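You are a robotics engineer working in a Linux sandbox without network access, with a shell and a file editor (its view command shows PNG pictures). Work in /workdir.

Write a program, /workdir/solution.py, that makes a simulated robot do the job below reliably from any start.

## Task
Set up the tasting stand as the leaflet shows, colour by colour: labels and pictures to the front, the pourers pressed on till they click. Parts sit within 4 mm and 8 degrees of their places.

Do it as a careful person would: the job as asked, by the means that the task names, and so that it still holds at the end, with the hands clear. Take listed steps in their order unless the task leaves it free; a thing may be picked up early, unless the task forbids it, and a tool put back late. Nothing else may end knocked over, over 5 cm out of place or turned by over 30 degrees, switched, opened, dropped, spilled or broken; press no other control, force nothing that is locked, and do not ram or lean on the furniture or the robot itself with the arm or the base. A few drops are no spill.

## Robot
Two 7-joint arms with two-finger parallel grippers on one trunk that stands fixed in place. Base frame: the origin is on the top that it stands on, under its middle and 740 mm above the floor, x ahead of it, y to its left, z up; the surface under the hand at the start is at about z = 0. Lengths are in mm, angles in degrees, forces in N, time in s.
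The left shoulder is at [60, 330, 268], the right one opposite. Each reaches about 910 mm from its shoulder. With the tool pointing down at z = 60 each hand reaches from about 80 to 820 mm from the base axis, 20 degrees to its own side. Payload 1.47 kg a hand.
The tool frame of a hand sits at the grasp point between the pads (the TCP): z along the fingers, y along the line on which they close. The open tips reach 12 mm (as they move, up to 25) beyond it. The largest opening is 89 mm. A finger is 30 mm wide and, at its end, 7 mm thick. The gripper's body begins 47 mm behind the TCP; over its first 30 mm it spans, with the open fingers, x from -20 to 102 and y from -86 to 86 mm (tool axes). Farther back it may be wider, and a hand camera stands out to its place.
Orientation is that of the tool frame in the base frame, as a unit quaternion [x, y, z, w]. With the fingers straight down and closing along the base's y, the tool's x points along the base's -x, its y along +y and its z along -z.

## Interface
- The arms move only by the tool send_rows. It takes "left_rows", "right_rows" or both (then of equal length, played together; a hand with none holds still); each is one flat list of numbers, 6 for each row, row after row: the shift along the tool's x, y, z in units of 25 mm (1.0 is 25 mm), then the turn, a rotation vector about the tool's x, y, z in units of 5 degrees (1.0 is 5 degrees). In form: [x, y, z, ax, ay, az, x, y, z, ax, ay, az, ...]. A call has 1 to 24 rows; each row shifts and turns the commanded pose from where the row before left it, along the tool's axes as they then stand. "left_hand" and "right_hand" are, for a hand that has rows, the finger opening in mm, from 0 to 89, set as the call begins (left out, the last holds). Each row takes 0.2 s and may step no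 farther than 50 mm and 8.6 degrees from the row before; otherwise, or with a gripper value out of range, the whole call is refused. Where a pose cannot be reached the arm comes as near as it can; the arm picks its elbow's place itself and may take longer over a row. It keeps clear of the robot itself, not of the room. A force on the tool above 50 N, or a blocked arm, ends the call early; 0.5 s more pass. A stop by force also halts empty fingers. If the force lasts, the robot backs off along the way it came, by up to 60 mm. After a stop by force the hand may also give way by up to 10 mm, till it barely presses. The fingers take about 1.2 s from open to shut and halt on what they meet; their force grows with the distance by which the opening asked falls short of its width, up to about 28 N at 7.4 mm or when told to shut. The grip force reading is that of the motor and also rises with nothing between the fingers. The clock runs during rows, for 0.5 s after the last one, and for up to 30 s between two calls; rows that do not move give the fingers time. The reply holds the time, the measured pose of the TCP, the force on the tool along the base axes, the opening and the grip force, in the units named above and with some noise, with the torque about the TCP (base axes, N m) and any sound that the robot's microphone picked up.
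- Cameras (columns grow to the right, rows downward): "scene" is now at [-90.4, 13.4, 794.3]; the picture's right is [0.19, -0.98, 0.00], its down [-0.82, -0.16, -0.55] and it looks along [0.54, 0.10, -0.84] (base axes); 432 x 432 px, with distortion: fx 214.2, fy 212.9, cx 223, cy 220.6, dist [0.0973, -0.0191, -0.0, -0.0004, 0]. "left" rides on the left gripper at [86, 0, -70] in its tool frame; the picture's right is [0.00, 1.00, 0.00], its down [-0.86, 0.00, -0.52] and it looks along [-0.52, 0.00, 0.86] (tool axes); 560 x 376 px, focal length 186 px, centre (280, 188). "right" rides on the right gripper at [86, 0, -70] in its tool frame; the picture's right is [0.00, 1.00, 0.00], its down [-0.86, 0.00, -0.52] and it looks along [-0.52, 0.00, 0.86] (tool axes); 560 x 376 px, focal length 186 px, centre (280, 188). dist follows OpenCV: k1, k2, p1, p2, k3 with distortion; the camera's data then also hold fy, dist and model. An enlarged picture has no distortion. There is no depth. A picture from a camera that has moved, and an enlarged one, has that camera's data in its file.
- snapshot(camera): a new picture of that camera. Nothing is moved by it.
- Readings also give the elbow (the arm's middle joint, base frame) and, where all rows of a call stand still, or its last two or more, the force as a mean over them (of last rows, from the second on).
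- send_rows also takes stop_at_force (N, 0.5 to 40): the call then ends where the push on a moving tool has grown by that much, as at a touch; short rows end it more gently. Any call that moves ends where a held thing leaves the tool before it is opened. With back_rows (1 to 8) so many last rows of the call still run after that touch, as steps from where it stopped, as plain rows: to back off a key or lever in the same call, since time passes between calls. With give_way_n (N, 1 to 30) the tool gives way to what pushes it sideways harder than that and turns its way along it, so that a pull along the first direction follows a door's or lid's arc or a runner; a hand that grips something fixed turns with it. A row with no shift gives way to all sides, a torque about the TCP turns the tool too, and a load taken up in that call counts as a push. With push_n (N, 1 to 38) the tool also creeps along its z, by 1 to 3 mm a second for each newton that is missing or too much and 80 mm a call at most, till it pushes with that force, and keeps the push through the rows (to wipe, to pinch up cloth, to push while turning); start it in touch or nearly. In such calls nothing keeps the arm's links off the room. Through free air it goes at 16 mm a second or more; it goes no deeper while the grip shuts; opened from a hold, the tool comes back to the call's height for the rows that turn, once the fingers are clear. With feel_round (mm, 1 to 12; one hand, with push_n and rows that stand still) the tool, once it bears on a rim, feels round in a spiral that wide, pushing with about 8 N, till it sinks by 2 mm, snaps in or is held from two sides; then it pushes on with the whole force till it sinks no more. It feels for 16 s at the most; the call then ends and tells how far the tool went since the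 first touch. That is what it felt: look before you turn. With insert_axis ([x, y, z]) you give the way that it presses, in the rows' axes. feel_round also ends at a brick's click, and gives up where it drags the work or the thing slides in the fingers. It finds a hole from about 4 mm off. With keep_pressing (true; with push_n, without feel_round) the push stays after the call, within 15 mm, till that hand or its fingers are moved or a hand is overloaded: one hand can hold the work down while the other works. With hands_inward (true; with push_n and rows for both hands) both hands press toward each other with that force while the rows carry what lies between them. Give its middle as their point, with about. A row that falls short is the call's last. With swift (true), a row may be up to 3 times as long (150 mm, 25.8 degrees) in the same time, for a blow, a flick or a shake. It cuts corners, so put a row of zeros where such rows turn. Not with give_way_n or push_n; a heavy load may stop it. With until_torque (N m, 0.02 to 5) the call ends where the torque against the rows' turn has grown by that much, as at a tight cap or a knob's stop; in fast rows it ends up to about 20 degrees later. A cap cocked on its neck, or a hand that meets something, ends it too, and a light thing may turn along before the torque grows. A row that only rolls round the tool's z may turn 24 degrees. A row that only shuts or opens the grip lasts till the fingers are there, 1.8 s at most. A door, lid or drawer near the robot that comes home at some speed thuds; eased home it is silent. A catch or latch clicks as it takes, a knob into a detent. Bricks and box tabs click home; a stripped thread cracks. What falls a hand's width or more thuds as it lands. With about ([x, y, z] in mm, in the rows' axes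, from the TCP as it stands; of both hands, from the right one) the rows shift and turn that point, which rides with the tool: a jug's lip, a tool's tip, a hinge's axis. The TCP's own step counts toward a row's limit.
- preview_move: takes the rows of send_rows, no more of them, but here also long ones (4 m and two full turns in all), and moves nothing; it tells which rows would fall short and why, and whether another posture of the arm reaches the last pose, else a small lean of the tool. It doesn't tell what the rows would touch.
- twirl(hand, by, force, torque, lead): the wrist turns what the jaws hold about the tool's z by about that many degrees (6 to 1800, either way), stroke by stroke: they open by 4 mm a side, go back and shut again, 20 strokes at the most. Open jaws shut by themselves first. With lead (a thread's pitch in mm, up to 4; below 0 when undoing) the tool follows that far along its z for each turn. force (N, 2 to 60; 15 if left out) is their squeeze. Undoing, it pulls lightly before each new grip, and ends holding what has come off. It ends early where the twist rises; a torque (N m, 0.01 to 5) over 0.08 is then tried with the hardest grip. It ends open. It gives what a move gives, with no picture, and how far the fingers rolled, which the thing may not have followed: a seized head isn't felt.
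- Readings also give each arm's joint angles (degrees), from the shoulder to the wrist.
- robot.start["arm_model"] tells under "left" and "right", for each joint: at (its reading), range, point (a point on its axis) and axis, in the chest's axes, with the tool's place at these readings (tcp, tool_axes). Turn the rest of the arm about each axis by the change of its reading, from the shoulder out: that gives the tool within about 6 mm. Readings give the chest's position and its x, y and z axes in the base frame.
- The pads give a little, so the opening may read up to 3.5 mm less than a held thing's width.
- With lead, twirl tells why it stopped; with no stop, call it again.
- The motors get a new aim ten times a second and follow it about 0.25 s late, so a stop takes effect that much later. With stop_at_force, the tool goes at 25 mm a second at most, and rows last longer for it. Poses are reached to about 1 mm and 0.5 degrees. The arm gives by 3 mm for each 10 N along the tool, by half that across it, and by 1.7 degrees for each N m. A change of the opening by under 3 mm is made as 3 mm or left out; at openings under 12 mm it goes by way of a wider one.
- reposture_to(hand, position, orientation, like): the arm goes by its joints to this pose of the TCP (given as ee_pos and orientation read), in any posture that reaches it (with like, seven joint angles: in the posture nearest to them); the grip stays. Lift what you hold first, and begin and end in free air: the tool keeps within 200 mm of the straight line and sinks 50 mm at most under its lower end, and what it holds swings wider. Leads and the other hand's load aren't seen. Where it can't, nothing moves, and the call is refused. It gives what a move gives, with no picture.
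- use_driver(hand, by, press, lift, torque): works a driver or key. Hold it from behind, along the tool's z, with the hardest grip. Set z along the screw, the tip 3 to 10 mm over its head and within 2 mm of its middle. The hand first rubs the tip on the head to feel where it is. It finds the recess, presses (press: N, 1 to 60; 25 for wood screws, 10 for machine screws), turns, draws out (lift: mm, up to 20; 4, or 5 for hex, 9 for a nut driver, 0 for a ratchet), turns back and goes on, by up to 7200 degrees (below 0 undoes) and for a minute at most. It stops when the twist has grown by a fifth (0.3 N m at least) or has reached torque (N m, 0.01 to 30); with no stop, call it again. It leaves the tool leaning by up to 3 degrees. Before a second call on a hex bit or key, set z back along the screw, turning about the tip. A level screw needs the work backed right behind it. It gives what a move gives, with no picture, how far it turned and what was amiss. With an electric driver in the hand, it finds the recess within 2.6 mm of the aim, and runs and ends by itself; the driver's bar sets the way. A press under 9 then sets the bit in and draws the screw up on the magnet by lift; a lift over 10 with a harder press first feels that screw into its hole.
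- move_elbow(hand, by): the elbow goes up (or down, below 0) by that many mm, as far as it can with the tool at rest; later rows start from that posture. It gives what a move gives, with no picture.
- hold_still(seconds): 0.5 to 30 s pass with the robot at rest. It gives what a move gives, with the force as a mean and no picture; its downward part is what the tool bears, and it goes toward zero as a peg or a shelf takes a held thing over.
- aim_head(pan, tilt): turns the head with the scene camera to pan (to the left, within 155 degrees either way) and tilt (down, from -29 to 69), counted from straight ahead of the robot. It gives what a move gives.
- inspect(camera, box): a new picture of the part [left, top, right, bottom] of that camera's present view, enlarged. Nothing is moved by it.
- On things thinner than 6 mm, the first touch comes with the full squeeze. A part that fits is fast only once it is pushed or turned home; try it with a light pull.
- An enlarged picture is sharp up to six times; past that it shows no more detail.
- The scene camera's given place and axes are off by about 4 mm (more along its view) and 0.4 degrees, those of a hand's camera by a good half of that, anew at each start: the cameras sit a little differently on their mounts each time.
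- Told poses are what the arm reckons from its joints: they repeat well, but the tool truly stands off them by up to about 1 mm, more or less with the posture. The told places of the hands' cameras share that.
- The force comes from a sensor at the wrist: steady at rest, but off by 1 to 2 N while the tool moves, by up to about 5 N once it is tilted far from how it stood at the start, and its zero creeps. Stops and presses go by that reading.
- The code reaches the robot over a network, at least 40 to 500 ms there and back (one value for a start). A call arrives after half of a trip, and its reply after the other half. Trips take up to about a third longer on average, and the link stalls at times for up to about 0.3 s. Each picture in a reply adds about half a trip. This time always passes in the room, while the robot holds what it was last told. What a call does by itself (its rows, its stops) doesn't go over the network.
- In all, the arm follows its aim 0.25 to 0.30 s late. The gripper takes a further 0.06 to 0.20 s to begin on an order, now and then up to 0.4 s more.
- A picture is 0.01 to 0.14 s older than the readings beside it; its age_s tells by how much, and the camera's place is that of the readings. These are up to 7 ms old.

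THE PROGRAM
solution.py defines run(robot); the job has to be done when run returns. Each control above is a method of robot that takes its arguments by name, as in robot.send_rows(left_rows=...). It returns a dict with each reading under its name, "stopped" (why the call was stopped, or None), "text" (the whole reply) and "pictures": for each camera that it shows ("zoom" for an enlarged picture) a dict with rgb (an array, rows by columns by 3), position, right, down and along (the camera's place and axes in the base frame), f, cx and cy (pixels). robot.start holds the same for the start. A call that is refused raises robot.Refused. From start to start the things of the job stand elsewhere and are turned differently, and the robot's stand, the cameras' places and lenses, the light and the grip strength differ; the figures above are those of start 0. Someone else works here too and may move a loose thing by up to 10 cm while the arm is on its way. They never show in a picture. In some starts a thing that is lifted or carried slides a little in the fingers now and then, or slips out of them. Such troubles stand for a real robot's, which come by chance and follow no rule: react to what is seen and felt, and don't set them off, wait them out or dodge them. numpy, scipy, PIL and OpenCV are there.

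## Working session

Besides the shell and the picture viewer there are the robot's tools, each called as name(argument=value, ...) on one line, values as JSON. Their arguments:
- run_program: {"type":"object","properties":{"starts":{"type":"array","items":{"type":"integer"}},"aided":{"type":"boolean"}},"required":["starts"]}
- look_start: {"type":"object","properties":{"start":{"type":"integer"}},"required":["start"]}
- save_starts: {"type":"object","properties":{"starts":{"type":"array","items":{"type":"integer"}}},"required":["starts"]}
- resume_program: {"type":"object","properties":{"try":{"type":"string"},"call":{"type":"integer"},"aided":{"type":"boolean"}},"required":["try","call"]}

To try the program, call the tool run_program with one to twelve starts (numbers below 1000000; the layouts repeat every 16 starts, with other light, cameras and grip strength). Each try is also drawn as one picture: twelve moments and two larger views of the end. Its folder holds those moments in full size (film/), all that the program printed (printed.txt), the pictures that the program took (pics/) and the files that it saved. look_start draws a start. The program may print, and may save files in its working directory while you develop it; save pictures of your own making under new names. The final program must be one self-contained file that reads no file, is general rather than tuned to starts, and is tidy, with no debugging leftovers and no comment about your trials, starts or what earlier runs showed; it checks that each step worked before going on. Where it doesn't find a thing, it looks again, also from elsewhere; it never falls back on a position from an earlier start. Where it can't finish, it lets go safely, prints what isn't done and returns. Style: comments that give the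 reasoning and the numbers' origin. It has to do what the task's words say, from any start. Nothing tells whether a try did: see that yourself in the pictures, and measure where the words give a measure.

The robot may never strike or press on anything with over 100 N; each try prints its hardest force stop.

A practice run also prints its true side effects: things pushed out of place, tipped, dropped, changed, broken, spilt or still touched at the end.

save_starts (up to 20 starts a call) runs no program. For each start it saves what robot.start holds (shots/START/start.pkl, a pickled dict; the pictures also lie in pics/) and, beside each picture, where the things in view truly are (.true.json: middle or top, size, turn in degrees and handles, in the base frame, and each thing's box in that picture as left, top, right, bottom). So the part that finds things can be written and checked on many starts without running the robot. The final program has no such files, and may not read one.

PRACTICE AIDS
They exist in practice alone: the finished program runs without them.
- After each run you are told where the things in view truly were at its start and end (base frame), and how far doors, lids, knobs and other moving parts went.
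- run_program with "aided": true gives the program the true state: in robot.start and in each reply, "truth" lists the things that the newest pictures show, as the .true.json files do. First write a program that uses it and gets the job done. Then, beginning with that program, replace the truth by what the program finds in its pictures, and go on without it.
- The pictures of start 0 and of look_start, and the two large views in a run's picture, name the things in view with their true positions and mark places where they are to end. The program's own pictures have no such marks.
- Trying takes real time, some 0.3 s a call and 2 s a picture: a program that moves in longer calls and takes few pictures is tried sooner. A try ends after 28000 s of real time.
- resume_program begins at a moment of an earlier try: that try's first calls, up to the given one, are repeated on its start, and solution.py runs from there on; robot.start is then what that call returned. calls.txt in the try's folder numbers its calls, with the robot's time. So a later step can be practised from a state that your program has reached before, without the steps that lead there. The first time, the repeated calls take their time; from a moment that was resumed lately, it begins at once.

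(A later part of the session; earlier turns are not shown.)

```bash
cd /workdir; wc -l src/*; cat src/a_base.py src/b_arm.py
```

```text
   135 src/a_base.py
   339 src/b_arm.py
   412 src/c_view.py
   294 src/d_world.py
   331 src/e_find.py
   185 src/f_plan.py
    96 src/g_body.py
   237 src/h_look.py
   234 src/i_hand.py
   131 src/j_job.py
  2394 total
"""Sets up the tasting stand as the leaflet shows: bottles, pourers, cups, tiles.

The hand cameras find the room, the stand and the parts. Each part is then taken from
above, set into its seat by feel and looked at again; one that lies is stood up on a
bare spot first. All moves are planned clear of what was seen.

Lengths are in mm, angles in degrees and forces in N. A pose is a 4 x 4 matrix in the
robot's base frame, and most helpers take whole stacks of poses.
"""
import contextlib
import functools
import itertools
import re
from collections import namedtuple

import cv2
import numpy as np
from scipy.ndimage import gaussian_filter1d
from scipy.optimize import linear_sum_assignment
from scipy.sparse.csgraph import dijkstra
from scipy.spatial.transform import Rotation

RANDOM = np.random.default_rng(0)


class Setback(Exception):
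    """A step did not work out; the caller looks again and tries anew."""


class NoWay(Setback):
    """A move could not be planned, so it was not begun."""


# ----------------------------------------------------------------------------- geometry

def shift(x=0.0, y=0.0, z=0.0):
    x, y, z = np.broadcast_arrays(x, y, z)
    pose = np.zeros(x.shape + (4, 4)) + np.eye(4)
    pose[..., 0, 3], pose[..., 1, 3], pose[..., 2, 3] = x, y, z
    return pose


def spin(axis, degrees):
    i, j = {"x": (1, 2), "y": (2, 0), "z": (0, 1)}[axis]
    angle = np.radians(degrees)
    pose = np.zeros(np.shape(angle) + (4, 4)) + np.eye(4)
    pose[..., i, i] = pose[..., j, j] = np.cos(angle)
    pose[..., j, i] = np.sin(angle)
    pose[..., i, j] = -pose[..., j, i]
    return pose


def twist(change):
    """The pose made by a shift (first three numbers) and a rotation vector (last three)."""
    change = np.asarray(change, float)
    pose = shift(*change[..., :3].T)
    pose[..., :3, :3] = Rotation.from_rotvec(change[..., 3:], degrees=True).as_matrix()
    return pose


def untwist(pose):
    return np.r_[pose[:3, 3], Rotation.from_matrix(pose[:3, :3]).as_rotvec(degrees=True)]


def inverse(pose):
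    return np.linalg.inv(pose)


def carry(pose, points):
    """Points (n x 3) given in a pose's own axes, in the axes that the pose is given in."""
    return np.asarray(points) @ np.swapaxes(pose[..., :3, :3], -1, -2) + pose[..., None, :3, 3]


def length(vectors):
    return np.linalg.norm(vectors, axis=-1)


def unit(vectors):
    return vectors / np.maximum(length(vectors), 1e-9)[..., None]


def wrap(degrees):
    return (degrees + 180) % 360 - 180


def bearing(y, x):
    return np.degrees(np.arctan2(y, x))


def lean(pose):
    """How far a pose's z is from straight up."""
    return np.degrees(np.arccos(np.clip(pose[..., 2, 2], -1, 1)))


def heading(vector):
    return bearing(vector[..., 1], vector[..., 0])


def grid(*axes):
    return np.array(list(itertools.product(*axes)), float)


def block(pose, low, high, rounding=0.0):
    """A solid box, as (middle, half size, radius of its four upright edges)."""
    low, high = np.array(low, float), np.array(high, float)
    return pose @ shift(*(low + high) / 2), (high - low) / 2, rounding


def drum(pose, radius, bottom, top):
    return block(pose, (-radius, -radius, bottom), (radius, radius, top), radius)


def corners(solid):
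    return carry(solid[0], grid((-1, 1), (-1, 1), (-1, 1)) * solid[1])


def distance(solids, points):
    """From each point (... x 3) to the nearest solid; below zero inside one."""
    into = inverse(np.array([s[0] for s in solids])).astype(np.float32)
    half = np.array([s[1] for s in solids], np.float32)[:, :, None]
    rounding = np.array([s[2] for s in solids], np.float32)[:, None]

    def join(a, b):
        return (np.sqrt(np.maximum(a, 0) ** 2 + np.maximum(b, 0) ** 2)
                + np.minimum(np.maximum(a, b), 0))

    flat = points.reshape(-1, 3).astype(np.float32)
    nearest = []
    for first in range(0, len(flat), 1000):     # in pieces that stay in the processor's cache
        out = np.abs(into[:, :3, :3] @ flat[first:first + 1000].T + into[:, :3, 3:]) - half
        across = join(out[:, 0] + rounding, out[:, 1] + rounding) - rounding
        nearest.append(join(across, out[:, 2]).min(0))
    return np.concatenate(nearest).reshape(points.shape[:-1])


# --------------------------------------------------------------------------------- arms

# The right arm as robot.start["arm_model"] gives it, with all joints turned back to zero:
# for each joint its offset from the one before and its axis. The left is its mirror image.
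SHOULDER = np.array([60.0, -330.0, 268.0])
UPPER_ARM = np.array([52.5, 0.0, 293.0])
FOREARM = np.array([-77.5, 0.0, 342.5])
WRIST_TO_TCP = np.array([-76.0, 0.0, 246.8])
JOINTS = (((0, 0, 0), "z"), ((0, 0, 0), "y"), ((0, 0, 0), "z"), (UPPER_ARM, "y"),
          (FOREARM, "z"), ((0, 0, 0), "y"), (WRIST_TO_TCP, "z"))
# The ranges, less what rows need to work in. The elbow is stretched at 23 degrees.
JOINT_LOW = np.array([-160, -105, -160, 36, -160, -86, -163])
JOINT_HIGH = np.array([160, 108, 160, 172, 160, 145, 163])
JOINT_SWEEP = np.array([10, 10, 7, 8, 4, 5, 2])     # about the mm that a degree moves the hand
FAR_LEAN = 45       # with the upper arm leaning more, travel is slow: see Arm.swing
FULL_OPEN = 89

# Balls that cover the links, measured in pictures of the arm: link, x, y, z, radius.
LINK_BALLS = np.array([
    (0, 0, 0, -268, 60), (0, 0, 0, -225, 52), (0, 0, 0, -180, 52), (0, 0, 0, -130, 54),
    (0, 0, 0, -70, 56), (1, 0, 0, 0, 58), (1, 0, 66, 0, 52), (2, 0, 75, 60, 42),
    (2, 0, 70, 117, 47), (2, 0, 0, 117, 50), (2, 0, 0, 180, 46), (3, 0, 0, 230, 47),
    (3, 40, 15, 285, 52), (4, 0, 0, 0, 48), (4, 0, -68, 0, 44), (4, -40, -70, 50, 42),
    (4, -77, -66, 100, 44), (4, -77, 0, 100, 46), (4, -77, 0, 160, 45), (4, -77, 0, 210, 45),
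    (5, 0, -35, -105, 42), (5, 0, -55, -55, 38), (5, 0, -52, 0, 42), (5, 0, 0, 0, 44),
    (6, -38, 0, -20, 44), (6, -76, 0, -20, 44), (6, -76, 0, 20, 44), (6, -76, 0, 70, 44)], float)
LINK_OF_BALL = LINK_BALLS[:, 0].astype(int)
LINK_SLACK = 8      # the links' shapes are known less well than the hand's
FOOT_SLACK = 9      # the robot keeps this much farther from its arms' feet than from other links
TRAVEL_GAP = 16     # kept from everything on the way from one place to another
LINK_RADII = LINK_BALLS[:, 4] + FOOT_SLACK * (LINK_OF_BALL == 0)
Obstacles = namedtuple("Obstacles", "things other_arm")     # two lists of solids


def fingertip(opening):
    """How far the tips reach beyond the TCP: the fingers swing on links 55 mm long."""
    return np.sqrt(55 ** 2 - (opening / 2 - 9) ** 2) - 30


def knuckles(opening):
    """The bends (x, y, z) of one finger's linkage, from the pad back to the body."""
    return np.array([(0, opening / 2 + 11, fingertip(opening) - 45),
                     (0, 46 + opening / 3, -34 - 0.38 * opening), (0, 45, -95)])


def hand_balls(opening):
    """Balls (x, y, z, radius) that cover the gripper and its camera, in the tool's axes."""
    tip, inner = fingertip(opening), opening / 2
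    near, bend, root = knuckles(opening)
    linkage = np.r_[np.linspace(near, bend, 4), np.linspace(bend, root, 4)[1:3]]
    finger = np.r_[grid((-11.5, -4, 4, 11.5), [inner + 3.5], (tip - 3.5, tip - 9), [4.2]),
                   grid((-8.5, 0, 8.5), [inner + 6.5], (tip - 17, tip - 26, tip - 34), [7]),
                   np.c_[linkage, np.full(6, 10)]]
    return np.r_[finger, finger * (1, -1, 1, 1),
                 grid((-8, 14), (-38, -19, 0, 19, 38), [-60], [13]),
                 grid([0], (-22, 22), [-90], [32]), grid([0], (-14, 14), [-125], [40]),
                 grid([-42], [0], (-90, -106), [19]),
                 [(90, 0, -81, 22), (72, 0, -95, 16), (55, 0, -108, 16)]]


def gap_of_balls(solids, poses, balls):
    return (distance(solids, carry(poses, balls[:, :3])) - balls[:, 3]).min(-1)


def sweep(change):
    return length(change * JOINT_SWEEP)


class Router:
    """Finds postures from a start to a goal that clear straight lines in joint space join."""

    def __init__(self, start, goal, gap, least_gap):
        self.ends, self.gap, self.least_gap = np.array([start, goal]), gap, least_gap
        self.end_gaps = gap(self.ends)

    def clear_part(self, a, b):
        """The postures along a line as far as it is clear, and whether that is all of it."""
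        line = np.linspace(a, b, int(sweep(b - a) / 16) + 3)
        for first in range(0, len(line), 20):
            piece = line[first:first + 20]
            # An end may lie close to something, so the gap asked for grows with the way from it.
            asked = (self.end_gaps - 2 + 0.08 * sweep(piece[:, None] - self.ends)).min(1)
            blocked = self.gap(piece) < np.minimum(asked, self.least_gap)
            if blocked.any():
                return line[:first + blocked.argmax()], False
        return line, True

    def through(self, stops):
        """The shortest clear route by way of some of these stops, or None."""
        nodes = np.array([*self.ends, *stops])
        costs = sweep(nodes[:, None] - nodes) + 250     # a halt takes as long as 250 mm of way
        is_clear = functools.cache(lambda a, b: self.clear_part(nodes[a], nodes[b])[1])
        while (onward := dijkstra(costs, indices=1, return_predecessors=True)[1])[0] >= 0:
            way = [0]
            while way[-1] != 1 and is_clear(*sorted((way[-1], onward[way[-1]]))):
                way.append(onward[way[-1]])
            if way[-1] == 1:
                return list(nodes[way[1:]])
            costs[way[-1], onward[way[-1]]] = costs[onward[way[-1]], way[-1]] = 0  # struck out
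        return None

    def explore(self):
        """Stops that join the ends, found by growing a tree of clear lines from each."""
        def grow(tree, toward):
            branch = min(tree, key=lambda branch: sweep(branch[-1] - toward))
            line, whole = self.clear_part(branch[-1], toward)
            if whole or len(line) > 4:
                tree.append(branch + [toward if whole else line[len(line) * 2 // 3]])
            return whole

        trees = [[[end]] for end in self.ends]
        for number in range(600):
            one, other = trees[::1 if number % 2 else -1]
            around = one[RANDOM.integers(len(one))][-1]
            grow(one, (around + RANDOM.normal(size=7) * 30).clip(JOINT_LOW, JOINT_HIGH))
            if grow(other, one[-1][-1]):
                return one[-1][1:] + other[-1][1:-1]
        return []


class Link:
    """The robot's controls, with the newest readings kept."""

    def __init__(self, robot):
        self.robot = robot
        self.readings = dict(robot.start)
        self.clicks = 0     # how many have been heard

    def call(self, control, **arguments):
        try:
            reply = getattr(self.robot, control)(**arguments)
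        except self.robot.Refused as refusal:
            raise NoWay(f"{control} was refused: {refusal}") from None
        self.readings.update(reply)
        self.clicks += bool(re.search(r"heard:.*(snap|click)", reply["text"]))
        return reply


class Arm:
    """One arm: its kinematics, its clearance from things, and its moves."""

    def __init__(self, link, side):
        self.link, self.side = link, side
        self.mirror = np.diag([1.0, -1.0 if side == "left" else 1.0, 1.0, 1.0])
        self.shoulder = self.mirror[:3, :3] @ SHOULDER
        self.load = None            # the part in the fingers ...
        self.hold = np.eye(4)       # ... and its pose in the tool's axes

    def reading(self, name):
        return np.array(self.link.readings[f"{self.side}_{name}"], float)

    @property
    def joints(self):
        return self.reading("joint angles")

    @property
    def opening(self):
        return float(self.reading("grip_width").clip(0, FULL_OPEN))

    @property
    def tool(self):
        pose = shift(*self.reading("ee_pos"))
        pose[:3, :3] = Rotation.from_quat(self.reading("orientation")).as_matrix()
        return pose

    def frames(self, postures):
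        """The poses of the foot, the six links and the tool (n x 8 x 4 x 4)."""
        frames = [np.broadcast_to(self.mirror @ shift(*SHOULDER), (len(postures), 4, 4))]
        for (offset, axis), angles in zip(JOINTS, np.transpose(postures)):
            frames.append(frames[-1] @ shift(*offset) @ spin(axis, angles))
        frames[-1] = frames[-1] @ spin("z", 180) @ self.mirror
        return np.stack(frames, 1)

    def postures(self, tool):
        """Joint angles that put the tool at a pose; rows of NaN where there are none.

        The last joint is the free choice. It is stepped away from the two values that lay
        the arm in one plane; the distance from shoulder to wrist then fixes the elbow, and
        the rest follows. The same row means the same kind of posture for nearby poses.
        """
        flange = self.mirror @ tool @ self.mirror @ spin("z", 180)
        shoulder = carry(inverse(flange), [SHOULDER])
        swivels = np.array([0, 3, -3, 7, -7, 13, -13, 21, -21, 32, -32, 46, -46, 65, -65])
        swivel, side, wrist_way, shoulder_way = grid(swivels, (0, 180), (1, -1), (1, -1)).T
        q7 = swivel + side - bearing(shoulder[0, 1], shoulder[0, 0])
        reach = -(carry(spin("z", q7), shoulder)[:, 0] + WRIST_TO_TCP)
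        upper, fore = length(UPPER_ARM), length(FOREARM)
        stretched = bearing(*UPPER_ARM[::2]) - bearing(*FOREARM[::2])
        with np.errstate(invalid="ignore", divide="ignore"):
            cosine = (length(reach) ** 2 - upper ** 2 - fore ** 2) / (2 * upper * fore)
            q4 = stretched + np.degrees(np.arccos(cosine))
            bent = carry(spin("y", -q4), [UPPER_ARM])[:, 0] + FOREARM
            sine = -reach[:, 1] / bent[:, 0]
            cosine = wrist_way * np.sqrt(1 - sine ** 2)
            q5 = bearing(sine, cosine)
            q6 = bearing(bent[:, 0] * cosine, bent[:, 2]) - bearing(reach[:, 0], reach[:, 2])
            rest = flange @ spin("z", -q7) @ spin("y", -q6) @ spin("z", -q5) @ spin("y", -q4)
            q1 = bearing(shoulder_way * rest[:, 1, 2], shoulder_way * rest[:, 0, 2])
            q3 = bearing(shoulder_way * rest[:, 2, 1], -shoulder_way * rest[:, 2, 0])
            found = wrap(np.stack([q1, shoulder_way * lean(rest), q3, q4, q5, q6, q7], 1))
        found[~((found > JOINT_LOW) & (found < JOINT_HIGH)).all(1)] = np.nan
        return found

    def hand(self, opening=None):
        """Balls that cover the hand and what it holds."""
        balls = hand_balls(self.opening if opening is None else opening)
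        return balls if self.load is None else np.r_[balls, self.load.balls(self.hold)]

    def link_balls(self, frames):
        return carry(frames[:, LINK_OF_BALL], LINK_BALLS[:, None, 1:4])[:, :, 0]

    def solids(self, posture):
        """The arm in a posture, for the other arm to keep clear of."""
        frames = self.frames([posture])
        links = [drum(shift(*middle), radius, -0.9 * radius, 0.9 * radius)
                 for middle, radius in zip(self.link_balls(frames)[0], LINK_RADII)]
        return links + [block(frames[0, 7], (-55, -88, -160), (112, 88, 25), 50)]

    def gap(self, obstacles, frames, hand):
        """The clearance of the links from the things, and of links and hand from both arms."""
        links, moving = self.link_balls(frames), LINK_OF_BALL >= 2
        outer = (distance(obstacles.things, links[:, moving]) - LINK_RADII[moving]).min(1)
        balls = np.concatenate([links, carry(frames[:, 7], hand[:, :3])], 1)
        radii = np.r_[LINK_RADII, hand[:, 3]]
        other = (distance(obstacles.other_arm, balls) - radii).min(1)
        # Links that are less than three joints apart cannot meet within the joints' ranges.
        a, b = np.nonzero(np.r_[LINK_OF_BALL, [7] * len(hand)] - LINK_OF_BALL[:, None] >= 3)
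        squares = (balls ** 2).sum(2)
        apart = squares[:, a] + squares[:, b] - 2 * (links @ balls.swapaxes(1, 2))[:, a, b]
        own = (np.sqrt(apart) - radii[a] - radii[b]).min(1)
        return np.min([outer, other, own], 0) - LINK_SLACK

    def reach(self, obstacles, tools, hand):
        """The best posture at the first pose that leads on through the others, and its cost.

        The hand isn't checked against the things: that doesn't depend on the posture.
        """
        found = [self.postures(tools[0])]
        if np.isnan(found[0]).all():
            return None, np.inf
        found = np.stack(found + [self.postures(tool) for tool in tools[1:]], 1)
        found = found[(np.abs(found - found[:, :1])[..., 3:] < 65).all((1, 2))]
        # A plain posture is cheap: little twist in the links, and no joint near its stop.
        room = np.minimum(found - JOINT_LOW, JOINT_HIGH - found)
        costs = (((found / (200, 200, 80, np.inf, 110, np.inf, np.inf)) ** 2).sum(2)
                 + ((1 - room / 18).clip(0) ** 2).sum(2)).max(1)
        costs += sweep(found[:, 0] - self.joints) / 2000 + 0.4 * (abs(found[:, 0, 1]) > FAR_LEAN)
        best, order = (None, np.inf), np.argsort(costs)
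        for first in range(0, len(order), 10):      # the cheapest first, since gaps take time
            batch = order[first:first + 10]
            if costs[batch[0]] + 0.2 > best[1]:
                break
            gaps = self.gap(obstacles, self.frames(found[batch].reshape(-1, 7)), hand)
            gaps = gaps.reshape(len(batch), -1).min(1)
            totals = np.where(gaps > 8, costs[batch] + 3 * (1 - gaps / 40).clip(0) ** 2, np.inf)
            if totals.min() < best[1]:
                best = found[batch[totals.argmin()], 0], totals.min()
        return best

    def ways_out(self, posture):
        """The postures nearest to this one that have the tool higher up, or out in the open."""
        tool = self.frames([posture])[0, 7]
        to_open = self.shoulder * (1, 0.6, 1) + (320, 0, 100) - tool[:3, 3]
        choices = [self.postures(shift(*step) @ tool)
                   for step in (*grid([0], [0], (45, 100, 170)), to_open / 2, to_open)]
        return [found[np.nanargmin(sweep(found - posture))]
                for found in choices if not np.isnan(found).all()]

    def travel_gap(self, obstacles, postures):
        """The clearance of the whole arm in each posture, with the hand as it is now."""
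        frames, hand = self.frames(postures), self.hand()
        return np.minimum(self.gap(obstacles, frames, hand),
                          gap_of_balls(obstacles.things, frames[:, 7], hand))

    def route(self, obstacles, posture):
        gap = functools.partial(self.travel_gap, obstacles)
        stops = self.ways_out(self.joints) + self.ways_out(posture)
        for share, explore in ((1, False), (1, True), (0.5, True)):
            router = Router(self.joints, posture, gap, share * TRAVEL_GAP)
            if route := router.through(stops + router.explore() if explore else stops):
                return route
        raise NoWay(f"the {self.side} arm has no clear way")

    def travel(self, obstacles, posture):
        """Goes to a posture through free air. If the arm strays, it goes on in shorter strides."""
        for stride in (360, 30, 10):
            if all(self.swing(self.joints, stop, stride) for stop in self.route(obstacles, posture)):
                return
        raise NoWay(f"the {self.side} arm does not follow its way")

    def swing(self, start, goal, stride):
        """Follows a straight line in joint space, and tells whether the arm has kept to it.

        reposture_to wants flat pieces. And with the upper arm upright or leaning far,
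        it only finds the posture that is asked for from close by.
        """
        change = np.abs(goal - start).max()
        if sweep(goal - start) < 3:
            return True
        tools = self.frames(np.linspace(start, goal, 11))[:, 7]
        places = tools[:, :3, 3]
        bulge = length(places - np.linspace(places[0], places[-1], 11)).max()
        sag = places[[0, -1], 2].min() - places[:, 2].min()
        close_by = 10 if abs(goal[1]) > FAR_LEAN else 30 if abs(goal[1]) < 3 else stride
        if bulge < 130 and sag < 30 and change <= min(stride, close_by):
            with contextlib.suppress(NoWay):
                reply = self.link.call(
                    "reposture_to", hand=self.side, position=places[-1].tolist(),
                    orientation=Rotation.from_matrix(tools[-1, :3, :3]).as_quat().tolist(),
                    like=goal.tolist())
                if reply["stopped"]:
                    raise Setback(f"the {self.side} arm was {reply['stopped']}")
                asked, reached = self.link_balls(self.frames([goal, self.joints]))
                return length(asked - reached).max() < 35
        middle = (start + goal) / 2
        return change > 6 and self.swing(start, middle, stride) and self.swing(middle, goal, stride)

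    def send(self, rows, opening=None, **options):
        options[f"{self.side}_rows"] = (np.array(rows) / (25, 25, 25, 5, 5, 5)).ravel().tolist()
        if opening is not None:
            options[f"{self.side}_hand"] = float(opening)
        return self.link.call("send_rows", **options)

    def slide(self, goal, step=30, rest=0, **options):
        """Moves the tool straight to a pose by so many mm a row, then rests for some rows."""
        change = untwist(inverse(self.tool) @ goal)
        count = int(np.clip(max(length(change[:3]) / step, length(change[3:]) / 6) + 1, 1, 22))
        rows = [np.r_[change[:3] @ twist(change * i / count)[:3, :3], change[3:]] / count
                for i in range(count)]
        return self.send(rows + [np.zeros(6)] * rest, **options)

    def rise(self):
        """Lifts a hand that may be down among the parts, which stand up to 180 mm high."""
        self.slide(shift(z=np.clip(230 - self.tool[2, 3], 0, 50)) @ self.tool, step=12, rest=2)

    def set_fingers(self, opening):
        return self.send([np.zeros(6)], opening)
```

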